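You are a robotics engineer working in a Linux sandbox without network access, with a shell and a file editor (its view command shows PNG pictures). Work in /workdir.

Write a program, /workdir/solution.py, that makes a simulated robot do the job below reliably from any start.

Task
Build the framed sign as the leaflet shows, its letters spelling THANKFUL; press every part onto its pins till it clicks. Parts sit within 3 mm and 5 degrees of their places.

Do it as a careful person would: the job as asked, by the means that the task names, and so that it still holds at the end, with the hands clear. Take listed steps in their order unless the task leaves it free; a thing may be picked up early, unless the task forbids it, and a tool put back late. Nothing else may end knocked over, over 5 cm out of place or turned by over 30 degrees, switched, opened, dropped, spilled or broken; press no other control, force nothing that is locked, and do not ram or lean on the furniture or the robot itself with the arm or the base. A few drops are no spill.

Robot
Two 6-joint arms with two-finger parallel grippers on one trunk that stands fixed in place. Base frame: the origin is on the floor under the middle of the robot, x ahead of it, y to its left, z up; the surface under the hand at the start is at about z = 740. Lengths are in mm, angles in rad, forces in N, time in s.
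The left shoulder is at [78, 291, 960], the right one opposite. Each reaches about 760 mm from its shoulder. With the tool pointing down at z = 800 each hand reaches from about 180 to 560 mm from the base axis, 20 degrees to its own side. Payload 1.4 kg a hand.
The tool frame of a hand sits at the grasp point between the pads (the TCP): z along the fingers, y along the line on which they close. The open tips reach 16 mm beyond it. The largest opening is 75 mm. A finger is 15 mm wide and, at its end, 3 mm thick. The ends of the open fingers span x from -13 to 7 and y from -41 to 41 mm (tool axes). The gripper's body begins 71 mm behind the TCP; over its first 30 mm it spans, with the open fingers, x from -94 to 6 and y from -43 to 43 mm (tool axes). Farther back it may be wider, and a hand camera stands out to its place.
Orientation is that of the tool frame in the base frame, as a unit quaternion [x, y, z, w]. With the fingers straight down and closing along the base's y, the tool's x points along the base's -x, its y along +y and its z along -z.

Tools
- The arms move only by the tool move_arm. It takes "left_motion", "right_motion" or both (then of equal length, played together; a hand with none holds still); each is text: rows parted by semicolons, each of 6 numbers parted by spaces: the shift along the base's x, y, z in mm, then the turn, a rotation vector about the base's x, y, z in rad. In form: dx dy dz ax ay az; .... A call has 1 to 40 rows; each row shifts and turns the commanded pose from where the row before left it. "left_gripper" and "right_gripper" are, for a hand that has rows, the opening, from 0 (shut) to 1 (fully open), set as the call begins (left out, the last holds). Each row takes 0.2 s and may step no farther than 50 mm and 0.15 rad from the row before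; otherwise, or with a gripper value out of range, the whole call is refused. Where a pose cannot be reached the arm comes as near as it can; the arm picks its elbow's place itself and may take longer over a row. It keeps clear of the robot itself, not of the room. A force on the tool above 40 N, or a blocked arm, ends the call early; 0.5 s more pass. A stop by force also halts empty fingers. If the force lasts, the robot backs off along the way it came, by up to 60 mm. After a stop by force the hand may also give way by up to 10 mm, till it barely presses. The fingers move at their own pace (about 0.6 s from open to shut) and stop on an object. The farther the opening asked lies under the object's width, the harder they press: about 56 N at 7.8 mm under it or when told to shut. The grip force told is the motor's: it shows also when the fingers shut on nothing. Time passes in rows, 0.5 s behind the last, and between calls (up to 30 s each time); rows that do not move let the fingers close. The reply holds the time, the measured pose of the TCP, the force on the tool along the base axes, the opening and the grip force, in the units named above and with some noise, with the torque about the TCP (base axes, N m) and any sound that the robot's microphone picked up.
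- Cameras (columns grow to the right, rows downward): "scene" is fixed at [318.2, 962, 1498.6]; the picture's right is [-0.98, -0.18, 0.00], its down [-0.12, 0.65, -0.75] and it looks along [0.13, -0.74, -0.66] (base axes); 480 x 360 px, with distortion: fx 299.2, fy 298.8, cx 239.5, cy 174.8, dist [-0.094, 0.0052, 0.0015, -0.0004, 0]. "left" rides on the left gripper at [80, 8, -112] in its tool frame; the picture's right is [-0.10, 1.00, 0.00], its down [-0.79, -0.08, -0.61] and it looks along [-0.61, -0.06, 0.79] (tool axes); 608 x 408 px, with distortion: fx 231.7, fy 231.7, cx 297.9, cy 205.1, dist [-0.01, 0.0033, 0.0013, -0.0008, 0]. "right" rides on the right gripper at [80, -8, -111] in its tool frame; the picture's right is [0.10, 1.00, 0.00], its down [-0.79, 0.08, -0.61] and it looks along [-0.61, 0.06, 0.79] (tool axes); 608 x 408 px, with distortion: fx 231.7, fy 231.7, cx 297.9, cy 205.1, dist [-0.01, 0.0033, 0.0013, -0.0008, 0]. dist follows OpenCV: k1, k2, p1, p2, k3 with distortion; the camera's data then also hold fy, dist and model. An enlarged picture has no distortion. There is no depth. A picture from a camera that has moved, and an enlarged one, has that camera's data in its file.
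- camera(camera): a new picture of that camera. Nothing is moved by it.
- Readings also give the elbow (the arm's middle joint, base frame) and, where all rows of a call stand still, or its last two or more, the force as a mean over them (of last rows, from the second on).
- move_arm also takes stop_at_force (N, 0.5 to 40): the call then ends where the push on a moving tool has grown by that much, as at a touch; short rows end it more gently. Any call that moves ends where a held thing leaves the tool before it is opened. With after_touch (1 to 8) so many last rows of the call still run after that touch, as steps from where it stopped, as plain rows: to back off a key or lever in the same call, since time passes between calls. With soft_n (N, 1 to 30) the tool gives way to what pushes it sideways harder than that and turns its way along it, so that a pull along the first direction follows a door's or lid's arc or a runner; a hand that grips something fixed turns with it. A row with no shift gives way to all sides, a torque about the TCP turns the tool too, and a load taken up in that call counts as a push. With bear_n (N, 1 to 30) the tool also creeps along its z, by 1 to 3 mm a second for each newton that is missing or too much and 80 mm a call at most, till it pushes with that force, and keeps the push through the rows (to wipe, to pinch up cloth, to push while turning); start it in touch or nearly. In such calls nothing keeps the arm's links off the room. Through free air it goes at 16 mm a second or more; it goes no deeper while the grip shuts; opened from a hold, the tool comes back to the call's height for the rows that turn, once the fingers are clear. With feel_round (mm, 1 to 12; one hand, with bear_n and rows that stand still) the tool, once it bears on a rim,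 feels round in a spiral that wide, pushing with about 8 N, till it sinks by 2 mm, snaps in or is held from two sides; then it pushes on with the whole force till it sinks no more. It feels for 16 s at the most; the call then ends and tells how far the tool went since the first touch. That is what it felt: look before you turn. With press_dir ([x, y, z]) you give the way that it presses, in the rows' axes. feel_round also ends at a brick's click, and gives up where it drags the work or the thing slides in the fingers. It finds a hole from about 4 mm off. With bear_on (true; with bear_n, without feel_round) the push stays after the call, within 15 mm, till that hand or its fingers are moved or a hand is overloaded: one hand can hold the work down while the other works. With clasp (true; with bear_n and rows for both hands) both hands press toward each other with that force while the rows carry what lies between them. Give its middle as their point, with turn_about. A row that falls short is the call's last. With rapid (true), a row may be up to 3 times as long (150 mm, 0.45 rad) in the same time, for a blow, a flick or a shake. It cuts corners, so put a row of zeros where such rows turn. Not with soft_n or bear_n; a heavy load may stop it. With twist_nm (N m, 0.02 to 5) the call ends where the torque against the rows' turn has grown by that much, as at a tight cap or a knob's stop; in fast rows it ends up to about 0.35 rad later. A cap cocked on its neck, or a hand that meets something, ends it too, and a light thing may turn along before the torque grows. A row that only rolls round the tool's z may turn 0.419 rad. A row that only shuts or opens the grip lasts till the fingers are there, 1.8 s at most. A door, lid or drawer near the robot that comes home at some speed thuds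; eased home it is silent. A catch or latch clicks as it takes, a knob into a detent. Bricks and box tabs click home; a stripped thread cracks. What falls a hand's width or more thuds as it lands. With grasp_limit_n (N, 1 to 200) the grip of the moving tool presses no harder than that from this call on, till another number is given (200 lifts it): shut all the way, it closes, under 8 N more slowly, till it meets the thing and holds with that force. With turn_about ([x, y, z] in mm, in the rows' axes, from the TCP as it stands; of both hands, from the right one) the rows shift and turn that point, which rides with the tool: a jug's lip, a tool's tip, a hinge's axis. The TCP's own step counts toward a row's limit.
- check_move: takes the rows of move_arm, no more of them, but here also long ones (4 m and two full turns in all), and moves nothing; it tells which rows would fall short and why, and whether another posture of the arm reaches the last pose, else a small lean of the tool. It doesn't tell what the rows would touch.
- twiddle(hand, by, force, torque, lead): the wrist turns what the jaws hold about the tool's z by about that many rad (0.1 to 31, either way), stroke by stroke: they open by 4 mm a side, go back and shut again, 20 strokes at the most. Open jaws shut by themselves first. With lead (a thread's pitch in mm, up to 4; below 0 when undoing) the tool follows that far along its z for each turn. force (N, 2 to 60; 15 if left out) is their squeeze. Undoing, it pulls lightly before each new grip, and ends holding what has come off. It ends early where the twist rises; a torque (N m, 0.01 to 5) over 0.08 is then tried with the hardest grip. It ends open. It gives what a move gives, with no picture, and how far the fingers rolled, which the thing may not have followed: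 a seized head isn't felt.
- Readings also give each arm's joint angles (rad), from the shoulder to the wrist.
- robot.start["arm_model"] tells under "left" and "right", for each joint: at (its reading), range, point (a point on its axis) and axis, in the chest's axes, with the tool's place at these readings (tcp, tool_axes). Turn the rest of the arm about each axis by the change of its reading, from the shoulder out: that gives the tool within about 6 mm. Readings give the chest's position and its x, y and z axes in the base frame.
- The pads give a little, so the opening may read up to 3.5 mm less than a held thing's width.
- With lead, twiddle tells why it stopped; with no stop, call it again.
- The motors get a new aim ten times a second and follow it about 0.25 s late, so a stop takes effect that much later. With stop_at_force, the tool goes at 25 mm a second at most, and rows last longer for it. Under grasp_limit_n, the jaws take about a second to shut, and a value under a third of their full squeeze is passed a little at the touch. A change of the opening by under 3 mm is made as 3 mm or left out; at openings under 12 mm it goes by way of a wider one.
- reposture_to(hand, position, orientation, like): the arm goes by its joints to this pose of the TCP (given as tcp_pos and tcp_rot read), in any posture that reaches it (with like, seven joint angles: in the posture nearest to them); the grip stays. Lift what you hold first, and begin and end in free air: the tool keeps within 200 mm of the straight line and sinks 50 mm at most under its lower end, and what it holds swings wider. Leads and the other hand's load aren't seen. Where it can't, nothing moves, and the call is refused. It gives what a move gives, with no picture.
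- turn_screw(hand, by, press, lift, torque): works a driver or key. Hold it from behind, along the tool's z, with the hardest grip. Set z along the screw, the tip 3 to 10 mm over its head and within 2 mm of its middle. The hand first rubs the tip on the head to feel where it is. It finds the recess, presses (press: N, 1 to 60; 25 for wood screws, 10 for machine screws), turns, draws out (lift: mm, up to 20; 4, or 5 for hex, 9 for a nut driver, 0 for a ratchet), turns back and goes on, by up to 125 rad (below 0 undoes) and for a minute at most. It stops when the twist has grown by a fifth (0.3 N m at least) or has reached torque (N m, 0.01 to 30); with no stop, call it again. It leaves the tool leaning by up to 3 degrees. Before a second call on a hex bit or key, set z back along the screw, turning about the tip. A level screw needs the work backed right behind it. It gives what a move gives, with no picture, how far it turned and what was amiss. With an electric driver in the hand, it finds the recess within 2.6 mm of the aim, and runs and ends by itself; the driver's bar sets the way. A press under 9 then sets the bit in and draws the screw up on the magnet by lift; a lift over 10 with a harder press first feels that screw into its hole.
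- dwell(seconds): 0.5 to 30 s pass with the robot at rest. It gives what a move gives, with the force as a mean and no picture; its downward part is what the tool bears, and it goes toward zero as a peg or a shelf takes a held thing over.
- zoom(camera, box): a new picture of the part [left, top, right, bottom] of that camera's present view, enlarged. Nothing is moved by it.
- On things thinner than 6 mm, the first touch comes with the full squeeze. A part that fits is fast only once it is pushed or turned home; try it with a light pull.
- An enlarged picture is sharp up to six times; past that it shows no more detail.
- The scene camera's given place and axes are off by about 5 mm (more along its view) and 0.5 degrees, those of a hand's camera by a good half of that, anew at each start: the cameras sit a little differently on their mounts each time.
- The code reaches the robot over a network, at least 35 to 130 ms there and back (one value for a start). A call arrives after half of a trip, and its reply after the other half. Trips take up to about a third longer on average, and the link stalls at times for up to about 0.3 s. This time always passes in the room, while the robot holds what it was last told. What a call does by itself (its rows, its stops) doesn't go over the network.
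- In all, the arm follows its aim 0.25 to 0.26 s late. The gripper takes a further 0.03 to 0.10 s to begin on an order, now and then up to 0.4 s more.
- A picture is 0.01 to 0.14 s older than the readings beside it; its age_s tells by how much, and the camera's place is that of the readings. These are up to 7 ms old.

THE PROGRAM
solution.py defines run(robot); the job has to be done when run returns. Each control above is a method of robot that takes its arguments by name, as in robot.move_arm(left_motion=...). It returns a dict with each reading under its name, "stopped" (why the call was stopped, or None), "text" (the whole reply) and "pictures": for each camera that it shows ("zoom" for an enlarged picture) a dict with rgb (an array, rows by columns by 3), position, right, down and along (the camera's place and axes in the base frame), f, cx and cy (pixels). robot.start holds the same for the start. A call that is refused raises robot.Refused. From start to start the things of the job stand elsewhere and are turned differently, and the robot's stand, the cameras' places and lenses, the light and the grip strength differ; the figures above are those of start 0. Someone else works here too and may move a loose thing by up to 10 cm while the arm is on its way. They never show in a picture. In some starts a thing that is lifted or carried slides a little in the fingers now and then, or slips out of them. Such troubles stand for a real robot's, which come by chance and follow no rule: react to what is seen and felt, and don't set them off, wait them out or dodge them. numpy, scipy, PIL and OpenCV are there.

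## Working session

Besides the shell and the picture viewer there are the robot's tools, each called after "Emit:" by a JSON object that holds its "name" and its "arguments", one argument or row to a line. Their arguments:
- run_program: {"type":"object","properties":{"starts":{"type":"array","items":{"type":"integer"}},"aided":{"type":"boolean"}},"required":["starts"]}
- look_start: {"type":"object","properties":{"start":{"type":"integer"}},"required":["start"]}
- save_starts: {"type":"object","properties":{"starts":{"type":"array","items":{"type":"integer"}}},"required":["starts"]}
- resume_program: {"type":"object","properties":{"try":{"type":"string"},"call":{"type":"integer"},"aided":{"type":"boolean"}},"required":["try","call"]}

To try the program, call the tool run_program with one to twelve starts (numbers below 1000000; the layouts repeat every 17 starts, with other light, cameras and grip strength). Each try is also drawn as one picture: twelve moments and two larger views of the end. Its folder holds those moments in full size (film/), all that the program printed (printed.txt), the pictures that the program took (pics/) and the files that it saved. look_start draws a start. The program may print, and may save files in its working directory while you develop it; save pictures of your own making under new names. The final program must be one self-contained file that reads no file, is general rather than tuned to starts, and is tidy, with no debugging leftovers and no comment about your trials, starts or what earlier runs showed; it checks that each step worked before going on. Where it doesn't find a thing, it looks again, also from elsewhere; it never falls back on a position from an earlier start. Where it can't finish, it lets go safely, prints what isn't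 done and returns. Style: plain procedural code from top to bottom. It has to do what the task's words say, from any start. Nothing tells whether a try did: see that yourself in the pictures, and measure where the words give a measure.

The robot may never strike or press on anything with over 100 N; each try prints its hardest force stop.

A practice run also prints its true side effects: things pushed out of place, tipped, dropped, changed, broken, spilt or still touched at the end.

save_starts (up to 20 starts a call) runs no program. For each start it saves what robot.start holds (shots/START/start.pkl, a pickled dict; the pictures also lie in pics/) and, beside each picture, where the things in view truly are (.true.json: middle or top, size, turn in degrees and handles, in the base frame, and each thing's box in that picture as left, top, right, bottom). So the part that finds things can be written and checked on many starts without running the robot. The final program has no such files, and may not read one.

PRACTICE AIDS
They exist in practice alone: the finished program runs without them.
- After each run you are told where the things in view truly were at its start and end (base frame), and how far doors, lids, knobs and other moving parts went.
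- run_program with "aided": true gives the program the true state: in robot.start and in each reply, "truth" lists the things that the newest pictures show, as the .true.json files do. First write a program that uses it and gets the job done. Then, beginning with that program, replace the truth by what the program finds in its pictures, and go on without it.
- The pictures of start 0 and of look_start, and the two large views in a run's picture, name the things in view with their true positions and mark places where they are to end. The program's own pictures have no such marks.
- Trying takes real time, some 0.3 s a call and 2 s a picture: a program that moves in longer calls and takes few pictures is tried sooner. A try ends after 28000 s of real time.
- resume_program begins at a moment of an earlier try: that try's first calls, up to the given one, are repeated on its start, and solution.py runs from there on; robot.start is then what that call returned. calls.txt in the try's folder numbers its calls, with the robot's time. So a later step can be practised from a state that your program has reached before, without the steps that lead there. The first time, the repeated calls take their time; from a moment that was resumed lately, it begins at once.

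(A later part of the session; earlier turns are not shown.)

```bash
cd /workdir; cat src/f_see.py; sed -n 1,280p src/g_find.py
```

```text
# ---------------------------------------------------------------- cameras and their calibration

parts = []
sightings = []
MAP_LOW, MAP_STEP = np.array([100.0, -900]), 5.0
table_seen = np.zeros((360, 180), np.int8)


def camera_pose(data):
    u, _, v = np.linalg.svd(np.array([data['right'], data['down'], data['along']]).T)
    return pose(u @ v, data['position'])


def hull_mask(picture, bodies, grow):
    mask = np.zeros(picture['pixels'].shape[:2], np.uint8)
    for X in bodies:
        uv, depth = project(picture, X)
        if depth.min() > 5:
            outline = cv2.convexHull(np.round(np.clip(uv, -2e4, 2e4)).astype(np.int32))
            cv2.fillPoly(mask, [outline], 1)
            cv2.polylines(mask, [outline], True, 1, int(2 * grow) + 1)
    return mask > 0


def aim(picture):
    """Set the picture's camera pose and gripper mask from the present calibration."""
    hand = picture['hand']
    picture['T'] = arms[hand]['mount']
    fingers = [body * (1, s, 1) + (0, s * picture['gap'] / 2, 0) for body in FINGER_BODIES for s in (-1, 1)]
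    picture['mask'] = hull_mask(picture, fingers + [HOUSING], 2 + picture['f'] / 170)
    picture['tool'] = true_pose(hand, picture['read'])
    picture['T'] = picture['tool'] @ arms[hand]['mount']
    return picture


def shoot(hand, points=None, border=8):
    """A picture of the whole view, or enlarged so that it just holds the given points."""
    arm = arms[hand]
    size, low, high = arm['size'], np.zeros(2), arm['size']
    if points is not None:
        uv = project(dict(arm['lens'], T=tool_pose(hand) @ arm['mount']), points)[0]
        low, high = np.clip(uv.min(0) - border, 0, size), np.clip(uv.max(0) + border, 0, size)
    half = size / 2 * np.clip(((high - low) / size).max(), 1 / 6, 1)
    middle = np.clip((low + high) / 2, half, size - half)
    box = [int(round(v)) for v in (*(middle - half), *(middle + half))]
    data = listen(robot.zoom(camera=hand, box=box))['pictures']['zoom']
    camera = camera_pose(data)
    arm['shots'] += 1
    if arm['shots'] < 25:
        arm['told mount'] = blend(arm['told mount'], inv(arm['read']) @ camera, 1 / arm['shots'])
    return aim(dict(hand=hand, pixels=data['rgb'].astype(np.float32), f=data['f'], c=np.array([data['cx'], data['cy']]),
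                    read=camera @ inv(arm['told mount']), gap=arm['gap']))


def fingers_model(T, picture, spacing=7.0):
    rows = []
    for s in (-1, 1):
        line = place(T, FINGER_EDGE * (1, s, 1) + (0, s * picture['gap'] / 2, 0))
        for a, b in zip(line, line[1:]):
            count = max(int(norm(b - a) * picture['f'] / 150 / spacing), 2)
            rows.append(np.c_[a + np.outer(np.arange(count) + .5, b - a) / count,
                              np.tile((b - a) / norm(b - a), (count, 1)), np.zeros((count, 2))])
    S = np.vstack(rows)
    return S[in_view(picture, S[:, :3])]


def calibrate_mount(hand):
    """Find how the camera truly sits, from how it sees the open fingers."""
    arm = arms[hand]
    corners = np.array([(x, y, z) for x, z in ((14, 24), (-12, -16)) for y in (-50, 50)], float)
    picture = shoot(hand, place(tool_pose(hand), corners))
    picture.update(T=arm['mount'], mask=np.zeros_like(picture['mask']))
    ray = -arm['mount'][:3, 3] / norm(arm['mount'][:3, 3])
    found = max((fit(fingers_model, pose(np.eye(3), ray * depth), [2.5, 2.5, 2.5, .005, .005, .005], [picture],
                     arm['mount'][:3, 3]) for depth in (-6, 0, 6)), key=lambda f: f['score'])
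    found = fit(fingers_model, found['T'], [1, 1, 1, .002, .002, .002], [picture], np.zeros(3))
    if found['score'] > .75:
        arm['mount'] = inv(found['T']) @ arm['mount']
    return found['score'] > .75


def blueness(picture):
    """How blue each pixel is next to the table: 0 on the table, about -0.4 on grey and white things."""
    smooth = cv2.GaussianBlur(picture['pixels'], (0, 0), .6 + picture['f'] / 2000) + 3
    blue = np.log(smooth[..., 2] / smooth[..., 0])
    arm = arms[picture['hand']]
    if 'table blue' not in arm:
        arm['table blue'] = np.median(blue[blue > np.percentile(blue, 92) - .12])
    return blue - arm['table blue']


def on_plane(picture, uv, T):
    """Where the pixels' rays meet the xy plane of the frame T, in that frame."""
    camera = inv(T) @ picture['T']
    rays = np.c_[(uv - picture['c']) / picture['f'], np.ones(len(uv))] @ camera[:3, :3].T
    return camera[:2, 3] + rays[:, :2] * (camera[2, 3] / np.maximum(-rays[:, 2:], .05))


def note_sighting(part, found, picture):
    """Keep a fit of a part that lies flat on the table as evidence for the arm's calibration."""
    lever = np.eye(6)
    lever[:3, 3:] = np.cross(np.eye(3), found['pivot'] - picture['T'][:3, 3]).T
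    play = lever @ np.diag(np.square([.4, .4, .4, .002, .002, .003])) @ lever.T
    covariance = np.linalg.inv(found['information'] + np.diag([1e-4] * 3 + [1] * 3)) + play
    sightings.append(dict(hand=picture['hand'], read=picture['read'], part=part,
                          seen=inv(picture['tool']) @ found['T'], pivot=place(inv(found['T']), found['pivot']),
                          weight=np.linalg.cholesky(np.linalg.inv(covariance)).T))


def calibrate_arms():
    """Adjust both arms' errors and the parts' places so that all sightings agree."""
    seen = [part for part in parts if any(s['part'] is part for s in sightings)]
    which = np.array([[s['part'] is part for part in seen].index(True) for s in sightings])
    hands, read, relative, pivot, weight = (np.array([s[key] for s in sightings])
                                            for key in ('hand', 'read', 'seen', 'pivot', 'weight'))
    usual = {hand: np.array([around_base(hand, 380, b, 850) for b in (-.5, .5)]) for hand in HANDS}
    count = len(ERROR_SPREAD)

    def misfit(x):
        T, lying = np.empty_like(read), flat(*x[2 * count:].reshape(-1, 3).T)[which]
        priors = [x[:2 * count]]
        for hand, error in zip(HANDS, x[:2 * count].reshape(2, -1) * ERROR_SPREAD):
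            mine = hands == hand
            true = true_pose(hand, np.concatenate([usual[hand], read[mine]]), error)
            T[mine] = true[2:] @ relative[mine]
            priors.append((true[:2, :3, 3] - usual[hand][:, :3, 3]).mean(0) / 4)
        miss = np.c_[((T - lying) @ np.c_[pivot, np.ones(len(T))][..., None])[:, :3, 0],
                     turn_of(T[:, :3, :3] @ np.swapaxes(lying[:, :3, :3], 1, 2))]
        return (weight @ miss[..., None])[..., 0], np.concatenate(priors)

    def residuals(x, trust):
        miss, priors = misfit(x)
        return np.r_[(miss * trust).ravel(), priors]

    x = np.concatenate([arms[hand]['error'] / np.maximum(ERROR_SPREAD, 1e-9) for hand in HANDS]
                       + [[*part['T'][:2, 3], yaw_of(part['T'])] for part in seen])
    trust = np.ones((len(sightings), 1))
    for _ in range(3):
        x = least_squares(residuals, x, args=(trust,), max_nfev=2, method='trf', x_scale='jac').x
        trust = 1 / np.sqrt(1 + (norm(misfit(x)[0])[:, None] / 4) ** 2)
    for hand, error in zip(HANDS, x[:2 * count].reshape(2, -1) * ERROR_SPREAD):
        arms[hand]['error'] = error
    for part, lying in zip(seen, x[2 * count:].reshape(-1, 3)):
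        part['T'] = flat(*lying)
    return norm(misfit(x)[0])


def viewpoints(hand, target, distance):
    """Tool poses from which the hand's camera sees the target clear of the fingers, best first."""
    to_target = target[:2] - BASE[hand][:2]
    heading, steep, far, tilt = (g.ravel() for g in np.meshgrid(
        np.arctan2(to_target[1], to_target[0]) + np.linspace(-1.8, 1.8, 13), np.radians([82, 72, 62, 53, 45, 38, 32]),
        distance * np.array([.85, 1, 1.2, 1.5, 1.9, 2.4]), [-.15, 0, .15, .3, .5, .7]))
    T = downward(np.zeros(3), heading, tilt)
    ray = np.c_[np.cos(heading) * np.cos(steep), np.sin(heading) * np.cos(steep), -np.sin(steep)]
    T[:, :3, 3] = target - far[:, None] * ray - T[:, :3, :3] @ arms[hand]['mount'][:3, 3]
    above_axis = np.arccos(arms[hand]['mount'][2, 2]) + tilt - (np.pi / 2 - steep)
    room = margin(hand, T)
    good = (above_axis > .24) & (above_axis < .5) & (T[:, 2, 3] > TABLE + 85) & (room > 10) & (T[:, 0, 3] > 215) \
        & (T[:, 0, 3] < 600)
    cost = 1.5 * np.abs(np.log(far / distance)) + 3 * (1 - np.sin(steep)) + .1 * np.abs(joints(hand, T)[0][:, 5]) \
        + 5 / np.maximum(room, 1)
    return T[good][np.argsort(cost[good])]


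def another_view(views, used):
    """The first of the views whose camera looks from clearly elsewhere than in those used."""
    for T in views:
        if all(norm(offset(T, U) * (1, 1, 1, 200, 200, 200)) > 130 for U in used):
            used.append(T)
            return T


def nearer_hand(xy):
    return 'left' if xy[1] > 0 else 'right'


# ---------------------------------------------------------------- finding the parts

SMALL = [kind for kind, shape in SHAPES.items() if shape['radius'] < 60]
LARGE = [kind for kind in SHAPES if kind not in SMALL]
WORK_LOW, WORK_HIGH = np.array([165, -850]), np.array([880, 730])


def items_of(part):
    """The part as a rigid group; the board with all that sits on it."""
    if part['kind'] != 'board':
        return [(part['kind'], EYE)]
    return [('board', EYE)] + [(other['kind'], other['seat']) for other in seated()]


def loose_parts():
    return [part for part in parts if part['seat'] is None and part['T'] is not None]


def seated():
    return [part for part in parts if part['seat'] is not None]


def standing(*left_out):
    """Kind and pose of all that is known to stand on the table."""
    return [(kind, part['T'] @ T) for part in loose_parts() if not any(part is other for other in left_out)
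            for kind, T in items_of(part)]


def layers(kind, T):
    """The part's outlines at several heights, to draw its silhouette from."""
    shape = SHAPES[kind]
    return [[place(T, np.c_[loop, np.full(len(loop), z)]) for loop in shape['loops']]
            for z in np.linspace(0, shape['h'], int(shape['h'] / 3) + 2)]


def in_front(picture, loop):
    """The piece of the outline that lies in front of the camera."""
    depth = project(picture, loop)[1] - 25
    following = np.roll(depth, -1)
    crossing = loop + (np.roll(loop, -1, 0) - loop) * (depth / (depth - following + 1e-9))[:, None]
    return np.stack([loop, crossing], 1)[np.c_[depth > 0, (depth > 0) != (following > 0)]]


def silhouette(picture, items):
    mask = np.zeros(np.add(picture['mask'].shape, 8), np.uint8)
    for kind, T in items:
        for layer in layers(kind, T):
            loops = [project(picture, in_front(picture, loop))[0] + 4 for loop in layer]
            if len(loops[0]):
                cv2.fillPoly(mask, [np.round(uv * 8).astype(np.int32) for uv in loops if len(uv)], 1, shift=3)
    return mask[4:-4, 4:-4]


def close_ups(hand, kind, T, border=8):
    """Enlarged pictures of a part: one of a small part, one of each end of a large one."""
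    box = SHAPES[kind]['box']
    if kind in SMALL:
        return [shoot(hand, place(T, box), border)]
    return [shoot(hand, place(T, np.c_[np.clip(s * box[:, 0], 45, None) * s, box[:, 1:]]), border) for s in (-1, 1)]


def outline_matches(picture, evidence, kinds, middle, extent):
    """(quality, kind, pose) of the best fits of the kinds' silhouettes to the evidence: 1 thing, -1 table."""
    radius = max(SHAPES[kind]['radius'] for kind in kinds)
    step = 1.25 if radius < 60 else 3.0
    half = int((max(extent, radius) + radius * .3 + 25) / step)
    grid = np.stack(np.meshgrid(*[np.arange(-half, half + 1) * step] * 2), -1) + middle
    uv, depth = project(picture, np.dstack([grid, np.full(grid.shape[:2], TABLE)]))
    top_view = cv2.remap(evidence, uv.astype(np.float32), None, cv2.INTER_LINEAR) * (depth > 20)
    matches = []
    for kind in kinds:
        turns = np.radians(np.arange(0, 360, 10) if kind in SMALL else np.arange(0, 180, 2.5))
        best = []
        for yaw in turns:
            outlines = [[(on_plane(picture, project(picture, X)[0], flat(*middle))) / step for X in layer]
                        for layer in layers(kind, flat(*middle, yaw))]
            points = np.vstack([layer[0] for layer in outlines])
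            corner = np.floor(points.min(0)) - 3
            size = (points.max(0) - corner + 4).astype(int)
            if size.max() > 2 * half:
                continue
            inside = np.zeros(size[::-1], np.uint8)
            for layer in outlines:
                cv2.fillPoly(inside, [np.round((X - corner) * 8).astype(np.int32) for X in layer], 1, shift=3)
            ring = cv2.dilate(inside, np.ones((5, 5))) - inside
            response = cv2.matchTemplate(top_view, np.float32(inside / inside.sum() - ring / ring.sum()), cv2.TM_CCORR)
            _, quality, _, at = cv2.minMaxLoc(response)
            best.append((quality / 2, kind, flat(*(middle + (at - corner - half) * step), yaw)))
        best.sort(key=lambda match: -match[0])
        distinct = []
        for match in best:
            if len(distinct) < 2 and all(abs(wrap(yaw_of(match[2]) - yaw_of(d[2]))) > .5 for d in distinct):
                distinct.append(match)
        matches += distinct
    return sorted(matches, key=lambda match: -match[0])


def best_fit(guesses, pictures, spread, others):
    """The (kind, pose) guess that fits the pictures best, with its lead over the best different one."""
    fits = []
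    for kind, T in guesses:
        items = items_of(parts[0]) if kind == 'board' else [(kind, EYE)]
        found = fit(solid(items, others), T, spread, pictures)
        fits.append(dict(found, kind=kind, merit=found['score'] + (.3 if kind in SMALL else 1) * found['marks']))
    best = max(fits, key=lambda f: f['merit'])
    rivals = [f['merit'] for f in fits if f['kind'] != best['kind']
              or best['kind'] not in REVERSIBLE and abs(wrap(yaw_of(f['T']) - yaw_of(best['T']))) > .5]
    return dict(best, lead=best['merit'] - max(rivals, default=0))


def evidence_in(picture):
    """1 where the picture shows something unknown, -1 where it shows the table, else 0."""
    known = cv2.dilate(silhouette(picture, standing()), np.ones((3, 3))) > 0
    thing = np.clip((-.19 - blueness(picture)) / .1, -1, 1)
    return np.where(picture['mask'] | known & (thing > 0), 0, thing).astype(np.float32)


def wholly_seen(picture, kind, T):
    return in_view(picture, place(T, SHAPES[kind]['box']), 1).sum() > 5


def large_guesses(picture, middle, extent, area):
    """Which large parts, at which poses, a blob may be; the likeliest first."""
    evidence, light = evidence_in(picture), picture['pixels'][..., 1]
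    if parts[0]['T'] is None and area > 25000:
        matches = outline_matches(picture, evidence, ['board'], middle, extent)[:1]
    else:
        dark = np.minimum(evidence, np.where(light < .95 * np.median(light[evidence < 0]), 1, -np.abs(evidence)))
        matches = outline_matches(picture, evidence, ['top plank', 'long rail', 'short rail'], middle, extent)
        matches += outline_matches(picture, np.float32(dark), ['word plank'], middle, extent)
        matches = [match for match in matches if match[0] > .45 and wholly_seen(picture, *match[1:])]
    if not matches:
        return []
    quality, kind, T = max(matches, key=lambda match: match[0] + .2 * (match[1] == 'word plank'))
    alike = ['top plank', 'bottom plank'] if kind == 'top plank' else [kind]
    return [(k, T @ flat(0, 0, a, 0)) for k in alike for a in ((0,) if k in REVERSIBLE else (0, np.pi))] \
        + [match[1:] for match in matches if match[0] > quality - .15 and match[1] in REVERSIBLE and match[2] is not T]


def identify(picture, blob, area):
    """Which part the blob (its pixels) is, as a fit; None if no part fits it well."""
    hand = picture['hand']
    xy = on_plane(picture, blob, flat(0, 0, 0, TABLE + 5))
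    middle, extent = (xy.min(0) + xy.max(0)) / 2, (xy.max(0) - xy.min(0)).max() / 2
    if extent < 72:
        pictures = [shoot(hand, np.c_[xy, np.full(len(xy), TABLE + 5)], 10)]
        matches = outline_matches(pictures[0], evidence_in(pictures[0]), SMALL, middle, extent)
        guesses = [match[1:] for match in matches[:7] if match[0] > max(.4, matches[0][0] - .2)]
        spread = [2, 2, 1.5, .006, .006, .07]
    else:
        guesses = large_guesses(picture, middle, extent, area)
        pictures = close_ups(hand, *guesses[0]) if guesses else []
        spread = [7, 7, 2, .006, .006, .03] if guesses and guesses[0][0] == 'board' else [4, 4, 2, .006, .006, .025]
    if guesses:
        found = best_fit(guesses, pictures, spread, standing())
        kind = found['kind']
        if found['score'] > .5:
            model = solid(items_of(parts[0]) if kind == 'board' else [(kind, EYE)], standing())
            found.update(fit(model, found['T'], [2, 2, 5, .012, .012, .01], pictures))
        if (kind == 'board' or wholly_seen(picture, kind, found['T'])) and found['score'] > .66 and found['lead'] > .1 \
                and found['marks'] > (.72 if kind == 'short rail' else .35):
            return dict(found, picture=pictures[0])


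def record(found):
    """Enter a part that was identified; one that was known elsewhere has been moved."""
    same = [part for part in parts if part['kind'] == found['kind'] and part['seat'] is None and not part['fell']
            and (part['T'] is None or not any(other['fell'] for other in parts))]
    if not same:
        return
    part = min(same, key=lambda p: 30 if p['T'] is None else norm(p['T'][:2, 3] - found['T'][:2, 3]))
    forget(part)
    part['T'] = levelled(found['T'])
    note_sighting(part, found, found['picture'])
    mark_table(place(part['T'], SHAPES[part['kind']]['cloud'])[:, :2])


def forget(part):
    if part['T'] is not None:
        part.update(last=part['T'], fell=part['askew'])
    part.update(T=None, askew=False)
    sightings[:] = [s for s in sightings if s['part'] is not part]


def mark_table(xy):
    cell = np.clip((xy - MAP_LOW) // MAP_STEP, 0, np.array(table_seen.shape[::-1]) - 1).astype(int)
    table_seen[cell[:, 1], cell[:, 0]] = 1


def take_stock(hand):
    """One wide picture: forget parts that have gone, identify new ones, and map where the table lies open.

    Gives the picture and the blobs left unexplained: x, y, area, and whether they join the surroundings."""
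    picture = shoot(hand)
    eye, thing = picture['T'][:3, 3], blueness(picture) < -.19
    rows, columns = thing.shape
    uv = np.stack(np.meshgrid(np.arange(columns), np.arange(rows)), -1)
    xy = on_plane(picture, uv.reshape(-1, 2), flat(0, 0)).reshape(uv.shape)
    on_table = (xy > WORK_LOW).all(2) & (xy < WORK_HIGH).all(2)
    near = on_table & (norm(xy - eye[:2]) < 1.9 * (eye[2] - TABLE))
    pixel = np.hypot(norm(xy - eye[:2]), eye[2] - TABLE) / picture['f']
    empty = (cv2.distanceTransform(np.uint8(~thing), cv2.DIST_L2, 3) - 3) * pixel > 3
    for part in loose_parts():
        core = (silhouette(picture, [(part['kind'], part['T'])]) > 0) & near & ~picture['mask'] & (pixel < 2.2)
        if (pixel[core] ** 2).sum() > 300 and empty[core].mean() > .12 \
                and fit(solid(items_of(part), standing(part)), part['T'], [3, 3, 3, .01, .01, .02], [picture])['score'] < .6:
            forget(part)
    regions = cv2.connectedComponents(np.uint8(thing & ~picture['mask']))[1]
    surroundings = np.isin(regions, regions[thing & ~on_table & ~picture['mask']])
    tried, unknown = np.zeros_like(near), []
    while missing():
        known = cv2.dilate(silhouette(picture, standing()), np.ones((5, 5))) > 0
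        fresh = cv2.morphologyEx(np.uint8(thing & near & ~picture['mask'] & ~known), cv2.MORPH_OPEN, np.ones((2, 2)))
        count, labels = cv2.connectedComponents(fresh)
        blobs = [((pixel[blob] ** 2).sum(), blob) for blob in (labels == i for i in range(1, count)) if not tried[blob].all()]
        blobs = [(area, blob) for area, blob in blobs if area > 300]
        if not blobs:
            break
        area, blob = min(blobs, key=lambda b: b[0])
        cut = (cv2.dilate(np.uint8(blob), np.ones((5, 5))) > 0) & (picture['mask'] | ~near)
        cut_off = cut.any() or blob[[0, 1, -1]].any() or blob[:, [0, 1, -1]].any()
        found = None if cut_off and area < 2500 else identify(picture, uv[blob], area)
        lacking = len(missing())
        if found is not None:
            record(found)
        if len(missing()) == lacking:
            tried |= blob
            unknown.append(np.r_[xy[blob].mean(0), area, surroundings[blob].mean() > .5])
    mark_table(xy[near & ~thing & ~picture['mask']])
    return picture, unknown


def convincing(found):
    return found['score'] > .66 and found['good'] > 30 and (found['marks'] > .35 or found['marked'] < 12)


def certain(found):
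    return convincing(found) and found['score'] > .8 and (found['marks'] > .6 or found['marked'] < 12)


def merit(found):
    return found['score'] + .3 * found['marks']


def measure(hand, part, spread=3.0):
    """Fit the part near where it is thought to lie, in close-ups from where the hand is."""
    pictures, fits = close_ups(hand, part['kind'], part['T'], 5 + 2 * spread), []
    for s, rise in ((spread, spread / 2), (spread, .5), (2.5 * spread, spread), (2.5 * spread, .5)):
        spin = s / SHAPES[part['kind']]['radius']
        lean = max(spin / 2, .03) if part['askew'] else .002 * s
        fits.append(fit(solid(items_of(part), standing(part)), part['T'], [s, s, rise, lean, lean, spin], pictures))
        if certain(fits[-1]):
            break
    return max(filter(convincing, fits), key=merit, default=None)


def faces_of(kind):
    """Points on the part's top and underside."""
    cloud = SHAPES[kind]['cloud'] * (1, 1, 0)
    return np.vstack([cloud, cloud + (0, 0, SHAPES[kind]['h'])])


def let_fall(kind, T, eye):
    """The pose slid along the line of sight till the part rests on the table or on what is known to stand there."""
    lifts = np.arange(40) * 1.5
    for _ in range(2):
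        X = place(T, faces_of(kind))
        sunk = X[:, 2].min() - TABLE
        stuck = clash(standing(), X + np.outer(lifts - sunk, (0, 0, 1))[:, None], -1.5)
        ray = eye - X.mean(0)
        T = pose(np.eye(3), ray / ray[2] * (lifts[stuck].max(initial=0) - sunk)) @ T
    return T


def supported(kind, T):
    """Whether the part could stay as it lies, on the table and on what is known to stand there."""
    shape, X = SHAPES[kind], place(T, faces_of(kind))
    lower = X - (0, 0, 3 + shape['radius'] / 30)
    touching = (lower[:, 2] < TABLE) | clash(standing(), lower[:, None], 5)
```

```bash
cd /workdir; sed -n 281,560p src/g_find.py; cat src/h_hand.py
```

```text
    middle = place(T, np.r_[shape['centre'], shape['h'] / 2])
    return touching.any() and cv2.pointPolygonTest(cv2.convexHull(np.float32(X[touching, :2])), middle[:2], True) > -3


def any_turns(kind):
    """The ways in which the outline of a part that fell may lie."""
    if kind in LARGE:
        rolls = (0, .3, -.3, .7, -.7, QUARTER) if kind in REVERSIBLE else (0, .2, -.2, .5, -.5)
        yaw, pitch, roll = (g.ravel() for g in np.meshgrid(np.arange(0, np.pi, .035), (0, .08, -.08, .17, -.17), rolls))
        return about(2, yaw) @ about(1, pitch) @ about(0, roll)
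    leans = [(0, 0)] + [(lean, 2 * np.pi * (i + .5) / count) for lean, count in ((.3, 6), (.62, 10), (1, 12), (1.45, 12))
                        for i in range(count)]
    return np.array([about(2, way) @ about(1, lean) @ about(2, a) @ about(0, flip) for lean, way in leans
                     for flip in (0, np.pi) for a in np.arange(0, 2 * np.pi, .16 if lean < .7 else .26)])


def lying_guesses(picture, kind, centre):
    """Poses round the centre at which the part's edges, turned any way, lie on edges that nothing known explains."""
    shape, plane = SHAPES[kind], flat(*centre[:2], 0, TABLE + 15)
    step = 1.4 if kind in SMALL else 2.2
    span, rim = int(105 / step), int((1.3 * shape['radius'] + 35) / step)
    grid = np.stack(np.meshgrid(*[np.arange(-span - rim, span + rim + 1) * step] * 2, 0), -1)[:, :, 0]
    X = place(plane, grid.reshape(-1, 3))
    uv = np.float32(project(picture, X)[0].reshape(*grid.shape[:2], 2))
    view = cv2.remap(np.sqrt(cv2.GaussianBlur(picture['pixels'], (0, 0), .8)), uv, None, cv2.INTER_LINEAR)
    dx, dy = (cv2.Sobel(view, -1, *order) / 4 for order in ((1, 0), (0, 1)))
    doubled = ((dx + 1j * dy) ** 2).mean(2) * in_view(picture, X).reshape(grid.shape[:2])
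    strength = np.maximum(np.sqrt(np.abs(doubled)) - .15, 0)
    across = np.array([strength / (strength + .5) * np.maximum(np.cos(np.angle(doubled) - a), 0) ** 2
                       for a in np.arange(8) * np.pi / 4], np.float32)

    def cells(S):
        a, b = (on_plane(picture, project(picture, S[:, :3] + s * S[:, 3:6])[0], plane) / step for s in (0, .1))
        way = np.round(np.arctan2(*(b - a).T[::-1]) * 8 / np.pi + 4).astype(int) % 8
        return np.c_[way, np.round(a[:, ::-1]).astype(int)]

    for way, row, column in cells(solid(standing())(EYE, picture, 2)) + (0, span + rim, span + rim):
        if min(row, column) > 1:
            across[np.arange(way - 1, way + 2) % 8, row - 1:row + 2, column - 1:column + 2] = 0
    across = np.array([cv2.blur(cv2.dilate(layer, np.ones((3, 3))), (3, 3)) for layer in across]) - .3
    eye, middle, matches = picture['T'][:3, 3], np.r_[shape['centre'], shape['h'] / 2], []
    for R in any_turns(kind):
        T = pose(R, plane[:3, 3] - R @ middle)
        local = place(inv(T), eye)
        S = edges(shape, local, 4 if kind in SMALL else 9)
        S = S[(S[:, 6] < HOLE) & ~hidden(shape, local, S[:, :3], -.35)]
        facing = abs(local[2] - middle[2]) / norm(local - middle)
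        weights = np.where(S[:, 6] < FOOT, 1, 1 - .6 * facing) * np.where(S[:, 6] == CREASE, min(3 * facing, 1), 1)
        samples = np.clip(cells(np.c_[place(T, S[:, :3]), S[:, 3:6] @ R.T]) + (0, rim, rim), 0, 2 * rim)
        votes = sum(weight * across[way, row:row + 2 * span + 1, column:column + 2 * span + 1]
                    for weight, (way, row, column) in zip(weights.tolist(), samples))
        _, quality, _, at = cv2.minMaxLoc(votes)
        matches.append((quality, pose(np.eye(3), np.r_[np.subtract(at, span) * step, 0]) @ T))
    guesses = []
    for T in (let_fall(kind, T, eye) for _, T in sorted(matches, key=lambda match: -match[0])[:400] if len(guesses) < 14):
        if supported(kind, T) and all(norm(offset(T, U) * (1, 1, 0, 18, 18, shape['radius'])) > 10 for U in guesses):
            guesses.append(T)
    return guesses + [T @ flat(0, 0, np.pi, 0) for T in guesses if kind.endswith('plank')]


def fit_fallen(kind, guesses, pictures, spread):
    """Fits of the guessed poses at which the part could lie on the table and the things on it; the best first."""
    shape, model, fits = SHAPES[kind], solid([(kind, EYE)], standing()), []
    for T in guesses:
        sway = [3, 3, 3, .13, .13] if kind in SMALL else [4, 4, 4, *(.03 + .12 * np.abs(T[:2, 0]))]
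        found = fit(model, T, spread * np.r_[sway, 3 / shape['radius']], pictures, place(T, shape['box']).mean(0))
        X = place(found['T'], faces_of(kind))
        if found['good'] > 30 and over_table(X).mean() > .7 and not clash(standing(), X + (0, 0, 6), -4) \
                and supported(kind, let_fall(kind, found['T'], pictures[0]['T'][:3, 3])):
            fits.append(found)
    return sorted(fits, key=lambda f: -merit(f) - .04 * f['T'][2, 2])


def search_round(hand, part, centre, guesses=()):
    """A picture of the centre's surroundings, and the fits of the fallen part in it."""
    kind = part['kind']
    side = 170 + 1.7 * SHAPES[kind]['radius']
    picture = shoot(hand, np.array([(*(centre[:2] + xy), TABLE + 15) for xy in rect(side, side)]))
    guesses = [*guesses, *lying_guesses(picture, kind, centre)]
    return picture, fit_fallen(kind, guesses, [picture], 1)


def lies_flat(kind, T):
    return np.abs(place(T, SHAPES[kind]['box'][:4] * .8)[:, 2] - TABLE).max() < 5


def cross_check(hand, part, first, fits):
    """Look from another side; gives the fits there that the first picture bears out."""
    kind, middle = part['kind'], fits[0]['pivot']
    views = viewpoints(hand, middle, 200 + SHAPES[kind]['radius'] / 2)
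    if not len(views):
        return []
    rays = np.vstack([first['T'][:3, 3], place(views, arms[hand]['mount'][:3, 3])]) - middle
    rays /= norm(rays)[:, None]
    facing = np.minimum(np.abs(rays[1:] @ fits[0]['T'][:3, 2]), .45)
    bring(hand, views[np.argmin(np.maximum(rays[1:] @ rays[0], .85) - .3 * facing)], gap=0)
    pairs = [(found, back) for found in search_round(hand, part, middle, [f['T'] for f in fits[:6]])[1][:8]
             for back in fit_fallen(kind, [found['T']], [first], .7) if back['score'] > .62]
    return [found for found, back in sorted(pairs, key=lambda pair: -merit(pair[0]) - merit(pair[1]))]


def hunt(hand, part, centre):
    """Look round the centre for a part that fell, however it lies and whatever it lies on."""
    kind = part['kind']

    def closely(fits):
        return fits and fit_fallen(kind, [f['T'] for f in fits[:4]], close_ups(hand, kind, fits[0]['T'], 12), .4)

    picture, rough = search_round(hand, part, centre)
    if not rough or rough[0]['score'] < .62:
        return
    fits = closely(rough) if lies_flat(kind, rough[0]['T']) else []
    if not (fits and certain(fits[0]) and lies_flat(kind, fits[0]['T'])):
        fits = closely(cross_check(hand, part, picture, rough))
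    if fits and fits[0]['score'] > .7 and (convincing(fits[0]) or abs(fits[0]['T'][2, 2]) < .6):
        T = fits[0]['T']
        if kind in TURNED_OVER and T[:3, 2] @ part['last'][:3, 2] < 0:
            T = T @ TURNED_OVER[kind]
        part.update(T=levelled(T) if lies_flat(kind, T) else T, askew=not lies_flat(kind, T), fell=False)


def board_outline(picture):
    """The bare board's pose from its warm-coloured outline, with the camera's pose still rough."""
    blue = blueness(picture)
    warm = cv2.morphologyEx(np.uint8((blue < -.65) & ~picture['mask']), cv2.MORPH_OPEN, np.ones((5, 5)))
    beside_table = cv2.dilate(np.uint8((blue > -.19) & ~picture['mask']), np.ones((7, 7)))
    half, best = SHAPES['board']['high'], None
    for contour in cv2.findContours(warm, cv2.RETR_EXTERNAL, cv2.CHAIN_APPROX_NONE)[0]:
        uv = contour[:, 0]
        rim = uv[beside_table[uv[:, 1], uv[:, 0]] > 0].astype(float)
        middle, size, angle = cv2.minAreaRect(np.float32(on_plane(picture, uv, flat(0, 0, 0, TABLE + 7))))
        if len(rim) < 100 or min(size) < 120 or max(size) > 600 or not (150 < middle[0] < 750 and abs(middle[1]) < 500):
            continue
        guess = flat(*middle, np.radians(angle + 90 * (size[1] > size[0])), TABLE + 7)

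        def distances(d):
            outside = (np.abs(on_plane(picture, rim, moved(guess, d, guess[:3, 3]))) - half).max(1)
            return np.r_[outside * np.sqrt(100 / len(rim)), d / (100, 100, 20, .07, .07, 1)]

        result = least_squares(distances, np.zeros(6), loss='soft_l1', x_scale=(1, 1, 1, .005, .005, .005))
        cover = (np.abs(distances(result.x)[:-6]) < 3 * np.sqrt(100 / len(rim))).mean()
        if cover > .7 and (best is None or cover * len(rim) > best[0]):
            best = cover * len(rim), moved(guess, result.x, guess[:3, 3]) @ flat(0, 0, 0, -7)


def calibrate_on_board(hand):
    """Learn the arm's errors from how its camera sees the board out of several postures."""
    board, used, views = parts[0], [], 0
    target = np.array([450, 0, TABLE]) if board['T'] is None else board['T'][:3, 3]
    for attempt in range(9):
        choices = viewpoints(hand, target, 370 if views < 3 else 260)
        view = another_view(choices, used)
        bring(hand, choices[0] if view is None else view, gap=0)
        picture = shoot(hand)
        rough = board_outline(picture)
        if rough is None:
            continue
        pictures = [picture] + close_ups(hand, 'board', rough)
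        found = best_fit([('board', rough), ('board', rough @ flat(0, 0, np.pi, 0))], pictures,
                         [4, 4, 4, .015, .015, .015], ())
        target = np.r_[rough[:2, 3], TABLE]
        askew = views > 2 and found['T'][2, 2] < np.cos(.025)
        if found['score'] > .7 and found['lead'] > .08 and not askew:
            if board['T'] is not None and views and norm(board['T'][:2, 3] - found['T'][:2, 3]) > 25:
                forget(board)
            if board['T'] is None:
                board['T'] = levelled(found['T'])
            note_sighting(board, found, picture)
            calibrate_arms()
            views += 1
            if views == 4:
                break
    return views > 1


SURVEY = [(260, .55, 985, 0), (450, .5, 940, .2), (450, -.05, 940, .2), (430, -.6, 940, .2), (260, -.5, 985, 0)]
SECOND_SURVEY = [(350, .9, 950, .1), (230, 0, 970, -.2), (370, .2, 960, 0), (370, -.3, 960, 0), (350, -.9, 950, .1)]


def missing():
    return [part for part in parts if part['T'] is None and part['seat'] is None]


def survey(hand, views, calibrating=False):
    unknown = []
    for view in views:
        bring(hand, around_base(hand, *view), gap=0)
        known = loose_parts()
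        picture, blobs = take_stock(hand)
        unknown += blobs
        if calibrating:
            for part in known:
                if part['T'] is not None and part['kind'] in LARGE \
                        and in_view(picture, place(part['T'], SHAPES[part['kind']]['box'])).all():
                    found = fit(solid(items_of(part), standing(part)), part['T'], [2, 2, 2, .006, .006, .008], [picture])
                    if found['score'] > .6:
                        note_sighting(part, found, picture)
            calibrate_arms()
        elif not missing():
            break
    return unknown


def look_at(target, used, distance=260):
    """Take stock round the target from a viewpoint not used yet."""
    hands = sorted(HANDS, key=lambda hand: hand != nearer_hand(target))
    for hand in hands:
        view = another_view(viewpoints(hand, np.r_[target[:2], TABLE], distance), used)
        if view is not None:
            for part in missing():
                if part['fell']:
                    bring(hand, view, gap=0)
                    hunt(hand, part, target)
            bring(hand, view, gap=0)
            return take_stock(hand)[1]
    return []


def promise(blob, unknown):
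    """How likely an unexplained blob is to be one of the missing parts."""
    fitting = any((part['kind'] in SMALL) == (blob[2] < 2500) for part in missing())
    return min(sum(norm(other[:2] - blob[:2]) < 40 for other in unknown), 2) + 2 * fitting - 4 * blob[3]


def find_missing(unknown=()):
    """Look for the parts whose place is unknown: where they last were, at unexplained blobs, then everywhere."""
    unknown = list(unknown)
    for part in missing():
        used = []
        for distance in (280, 330, 230):
            if part['T'] is None and part['last'] is not None:
                unknown += look_at(part['last'][:3, 3], used, distance + SHAPES[part['kind']]['radius'] / 3)
    used = []
    for views in ((), SECOND_SURVEY, SURVEY):
        for hand in HANDS:
            if missing():
                unknown += survey(hand, views)
        visited = []
        for blob in sorted(unknown, key=lambda blob: -promise(blob, unknown)):
            explained = clash(standing(), np.r_[blob[:2], TABLE][None], 10)
            if missing() and not explained and len(visited) < 6 and all(norm(blob[:2] - xy) > 60 for xy in visited):
                visited.append(blob[:2])
                look_at(blob, used, 240 if blob[2] < 2500 else 330)
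        for x in (-100, 100):
            if parts[0]['T'] is not None and any(part['fell'] for part in missing()):
                look_at(place(parts[0]['T'], (x, 0, 0)), used)
        unknown = []
    return not missing()


def get_ready(the_robot):
    """Set up the state, calibrate cameras and arms, and find all parts."""
    global robot
    robot = the_robot
    parts[:] = [dict(kind=kind, T=None, seat=None, last=None, fell=False, askew=False, tumbled=False, failures=0) for kind in KIT]
    sightings.clear()
    heard.clear()
    table_seen[:] = 0
    arms.update({hand: dict(error=np.zeros(len(ERROR_SPREAD)), stays=False, load=None, shots=0) for hand in HANDS})
    take_readings(robot.start)
    for hand, arm in arms.items():
        data = robot.start['pictures'][hand]
        arm['command'] = arm['read']
        arm['mount'] = arm['told mount'] = inv(arm['read']) @ camera_pose(data)
        arm['lens'] = dict(f=data['f'], c=np.array([data['cx'], data['cy']]))
        arm['size'] = np.array(data['rgb'].shape[1::-1], float)
    unknown = []
    for hand in HANDS:
        for bearing in (.3, -.2, .7, -.6):
            bring(hand, around_base(hand, 260, bearing, 960), gap=FULL_GAP)
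            set_gap(hand, FULL_GAP)
            if calibrate_mount(hand):
                break
        if not calibrate_on_board(hand):
            return False
        mark_table(place(parts[0]['T'], SHAPES['board']['cloud'])[:, :2])
        unknown += survey(hand, SURVEY, True)
    return find_missing(unknown)



# ---------------------------------------------------------------- grasps and clearance

def finger_cloud():
    points = []
    for z in (16, 13, 10, 7, 3, -2, -7, -12, -20, -30, -40, -50, -62):
        back, outer, rear = (np.interp(-z, (-16, 11.2, 62), values) for values in ((-4.8, -28.5, -72), (3, 7.6, 28), (3, 5, 12)))
        for s in np.linspace(0, 1, 4 if z > -10 else 6):
            points += [(6.5 + s * (back - 6.5), y, z) for y in (0, outer + s * (rear - outer))]
    return np.array(points)


FINGER_CLOUD = finger_cloud()
BODY_CLOUD = np.array([(x, y, z) for x in np.linspace(-94, 6, 8) for y in np.linspace(-43, 43, 7) for z in (-70, -84)]
                      + [(30 * np.cos(a) - 44, 30 * np.sin(a), z) for a in np.arange(12) * np.pi / 6 for z in (-105, -130, -160)]
                      + [(86 + x, y, z - 120) for x, z in ((18, 0), (0, 18), (-18, 0), (0, -18)) for y in (-22, 0, 22)])
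GRIPPER = np.vstack([FINGER_CLOUD, FINGER_CLOUD * (1, -1, 1), BODY_CLOUD])
JAW = np.repeat([(0, .5, 0), (0, -.5, 0), (0, 0, 0)], [len(FINGER_CLOUD), len(FINGER_CLOUD), len(BODY_CLOUD)], 0)


def gripper_points(T, gap):
    """Points on the gripper at the poses T; those of its body are lowered by a safe distance."""
    X = place(T, GRIPPER + np.multiply.outer(gap, JAW))
    X[..., 2] -= np.clip(-GRIPPER[:, 2] / 12, 0, 5)
    return X


def clash(items, X, grow):
    """Which of the point sets X come within grow mm, sideways, of the (kind, pose) items."""
    hit = np.zeros(X.shape[:-1], bool)
    for kind, T in items:
        shape = SHAPES[kind]
        corners = place(T, shape['box'])
        near = (X < corners.max(0) + (grow, grow, 0)).all(-1) & (X[..., :2] > corners.min(0)[:2] - grow).all(-1)
        P = place(inv(T), X[near])
        inside = (depth_in(shape, P[:, :2]) > -grow) & (P[:, 2] < shape['h'])
        for x, y, radius, height in shape['pins']:
            inside |= (norm(P[:, :2] - (x, y)) < radius + grow + .5) & (P[:, 2] < shape['h'] + height)
        hit[near] |= inside & (P[:, 2] > -max(grow, 0) - 2)
    return hit.any(-1)


def in_the_way(X, grow, *left_out):
    """For each of the point sets X, which of the parts it meets."""
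    return np.stack([clash(standing(*(other for other in parts if other is not part), *left_out), X, grow)
                     for part in parts], -1)


def over_table(X):
    """Which of the points lie over table that was seen, and so not beyond its edge or at the leaflet."""
    closed = cv2.morphologyEx(np.uint8(table_seen), cv2.MORPH_CLOSE, np.ones((7, 7)))
    cell = np.clip((X[..., :2] - MAP_LOW) // MAP_STEP, 0, np.array(closed.shape[::-1]) - 1).astype(int)
    return closed[cell[..., 1], cell[..., 0]] > 0


def room_cost(X):
    """Infinite for gripper points in the table or the robot's stand, high for those that may meet the leaflet."""
    x, y, z = np.moveaxis(X, -1, 0)
    barred = (z < TABLE) | (np.abs(y) < 448) & ((x < 135) | (x < 172) & (z < 865))
    return np.where(barred.any(-1), np.inf, 30.0 * ((x > 620) & ~over_table(X)).any(-1))


def reach_cost(hand, T, least=4.0):
    """Grows as the poses T, or those a little above them, come near the arm's limits."""
    room = np.minimum(margin(hand, T), margin(hand, raised(T, 45)) + 4)
    return np.where(room > least, 12 / np.maximum(room, 1.5) + 4 * (room < 6), np.inf)


# Where the pads close on the small parts: x, y, the turn from closing along y, and the width there.
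GRIP_SPOTS = {'T': [(0, 0, 0, 44), (0, 17.5, QUARTER, 33)],
              'H': [(12, 0, 0, 44), (-10, 0, 0, 44), (0, 0, QUARTER, 33)],
              'A': [(6.8, 0, 0, 44), (-6.8, 0, 0, 44)],
              'N': [(12, 0, 0, 44), (-10, 0, 0, 44), (0, 0, QUARTER, 33)],
              'K': [(-10, 0, 0, 44), (11, 0, 0, 44), (.2, -17, QUARTER, 32.4)],
              'F': [(-10, 0, 0, 44), (0, 17.5, QUARTER, 33)],
              'U': [(0, 3, QUARTER, 33), (0, 11, QUARTER, 33)],
              'L': [(-10, 0, 0, 44), (0, -17.5, QUARTER, 33)],
              'left sprig': [(-21, 1.8, 0, 34.2), (3, -1.8, 0, 37.7)],
              'right sprig': [(21, 1.8, 0, 34.2), (-3, -1.8, 0, 37.7)],
              'heart': [(0, 8, QUARTER, 42.2)]}
TIP_HEIGHTS = {'word plank': [5, 11.6], 'long rail': [13], 'short rail': [13, 19.4], 'board': [12.5]}


def grip_spots(kind):
    shape = SHAPES[kind]
    if kind == 'board':
        return [(x, y, angle, 2 * radius) for x, y, radius, height in shape['pins'] if height > 10
                for angle in np.arange(6) * np.pi / 6]
    return GRIP_SPOTS.get(kind) or [(x, 0, 0, 2 * shape['high'][1]) for x in (-130, -90, -60, -30, 0, 30, 60, 90, 130)
                                    if abs(x) < shape['high'][0] - 12]


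def make_grasps(kind):
    """Ways to hold the part: tool poses in its frame, widths, and costs for carrying it and for seating it."""
    shape, rows = SHAPES[kind], []
    marks = np.array([(x, y, shape['h']) for x, y, *_ in (*shape['holes'], *shape['pins'])])
    for x, y, angle, width in grip_spots(kind):
        for yaw in (angle, angle + np.pi):
            for tilt in (-.2, 0, .2, .4, .6, .8):
                for tip in TIP_HEIGHTS.get(kind, [3]):
                    G = downward(np.zeros(3), yaw, tilt)
                    G[:2, 3], G[2, 3] = (x, y) - place(G, (5 * max(tilt, 0) - 1, 0, 12))[:2], \
                        tip - place(G, FINGER_EDGE)[:, 2].min()
                    ahead = place(inv(G), marks)[:, 0]
                    carry = 3 * (tilt - .1) ** 2 + 4 / (shape['top'] - tip)
                    carry += 0 if kind == 'board' else (x / 70) ** 2 * (1 + (kind == 'word plank'))
                    seats = abs(x) < 65 and tilt < .5 and ((ahead > -92) & (ahead < 74)).any() and (angle == 0 or kind in ('U', 'heart'))
                    seating = carry + 3 * (tilt - .15) ** 2 + 1.2 * (not ((ahead > -80) & (ahead < 74)).any())
                    rows.append((G, width, width + OPEN_BY, carry, seating if seats else np.inf, EYE))
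    return dict(zip(GRASP_KEYS, map(np.array, zip(*rows))))


OPEN_BY = 14.0
GRASP_KEYS = ('G', 'width', 'opening', 'carry', 'seating', 'release')
GRASPS = {kind: make_grasps(kind) for kind in SHAPES}


def gentlest_release(kind, G, width):
    """The pose, as upright and low as the gripper allows, from which the held part settles right side up; and its cost.

    A rail that is upside down can only be rolled onto its side at first."""
    rail = kind.endswith('rail')
    axis = np.array([1, 0, 0]) if rail else np.cross(G[:3, 2], (0, 0, -1))
    angle = np.arange(-2.2, 2.2, .05) if rail else np.arange(0, 1.5, .05)
    rolls = rail * np.round(angle / QUARTER)
    lean = np.abs(angle - rolls * QUARTER)
    T = pose(turn(np.outer(angle, axis / (norm(axis) + 1e-9))), np.zeros(3))
    lowest = place(T, faces_of(kind))[..., 2].min(1)
    lift = np.maximum(-lowest, 1.5 - gripper_points(T @ G, np.full(len(T), width + 6))[..., 2].min(1))
    cost = 2 * lean ** 2 + 30 * np.maximum(lean - (.5 if rail else 1.1), 0) + 12 * np.abs(rolls) + (lift + lowest) / 15 \
        + 50 * ((T @ G)[:, 2, 2] > -.3)
    return raised(T, lift)[cost.argmin()], cost.min()


def grasps_of(part):
    """The usual grasps; for a part that lies askew, grasps from above by any pair of its sides or by its faces."""
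    kind, shape, T, rows = part['kind'], SHAPES[part['kind']], part['T'], []
    if not part['askew']:
        return GRASPS[kind]
    holds = [((x, y), about(2, angle)[:, 1], width) for x, y, angle, width in grip_spots(kind)]
    inner = np.argwhere(shape['depth'][::20, ::20] > 3)[:, ::-1] * 5 + shape['low'] - 12
    holds += [(xy, (0, 0, 1), shape['h']) for xy in ([hold[0] for hold in holds] if kind in LARGE else inner[::3])]
    reaches = [(0, 11), (0, 13.5), (0, 16), (-3, 13), (3, 13)]
    for xy, axis, width in holds:
        for y in (T[:3, :3] @ axis, -T[:3, :3] @ axis):
            z = (0, 0, -1) + y[2] * y
            for tilt, (aside, depth) in product((-.35, 0, .3, .55, .8), reaches) if abs(y[2]) < .72 else ():
                R = np.c_[np.cross(y, z) / norm(z), y, z / norm(z)] @ about(1, -tilt)
                G = inv(T) @ pose(R, place(T, (*xy, shape['h'] / 2)) - R @ (4 * tilt - 1 + aside, 0, depth))
                release, cost = gentlest_release(kind, G, width)
                cost += tilt ** 2 + 3 * y[2] ** 2 + ((depth - 10) / 5) ** 2 + abs(aside) / 2 + (norm(xy - shape['centre']) / 60) ** 2
                rows += [(G, width, width + more, cost + 20 / more, np.inf, release) for more in (OPEN_BY, 7)
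                         if not clash([(kind, EYE)], gripper_points(G, width + more), 1)]
    return dict(zip(GRASP_KEYS, map(np.array, zip(*rows)))) if rows else GRASPS[kind]


def one_of(grasps, i):
    return {key: column[i] for key, column in grasps.items()}


def grip_costs(hand, part, T, grasps):
    """Cost of each grasp of the part as it lies at T, and for each which parts are in its way."""
    W = T @ grasps['G']
    cost, blocked = reach_cost(hand, W), np.zeros((len(W), len(parts)), bool)
    ok = np.isfinite(cost)
    X = gripper_points(W[ok], grasps['opening'][ok])
    cost[ok] += room_cost(X)
    blocked[ok] = in_the_way(X, 1.5 if part['askew'] else 3, part)
    return cost, blocked


def seat_costs(hand, kind, seat, board):
    """The seat's variants for a board at the given pose, each with the cost of seating the part by each grasp."""
    grasps, ways = GRASPS[kind], []
    last = next(i for i, step in enumerate(STEPS) if any(T is seat for _, T in step))
    neighbours = [('board', board)] + [(k, board @ T) for step in STEPS[:last + 1] for k, T in step if T is not seat]
    for variant in (seat, seat @ flat(0, 0, np.pi, 0))[:1 + (kind in REVERSIBLE)]:
        W = board @ variant @ grasps['G']
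        cost = grasps['seating'] + 2 * reach_cost(hand, W)
        ok = np.isfinite(cost)
        X = gripper_points(W[ok], grasps['width'][ok] + 3)
        cost[ok] += room_cost(X) + np.where(clash(neighbours, X, .8), np.inf, 0) + clash(neighbours, X, 2.5)
        ways.append((variant, cost))
    return ways
```

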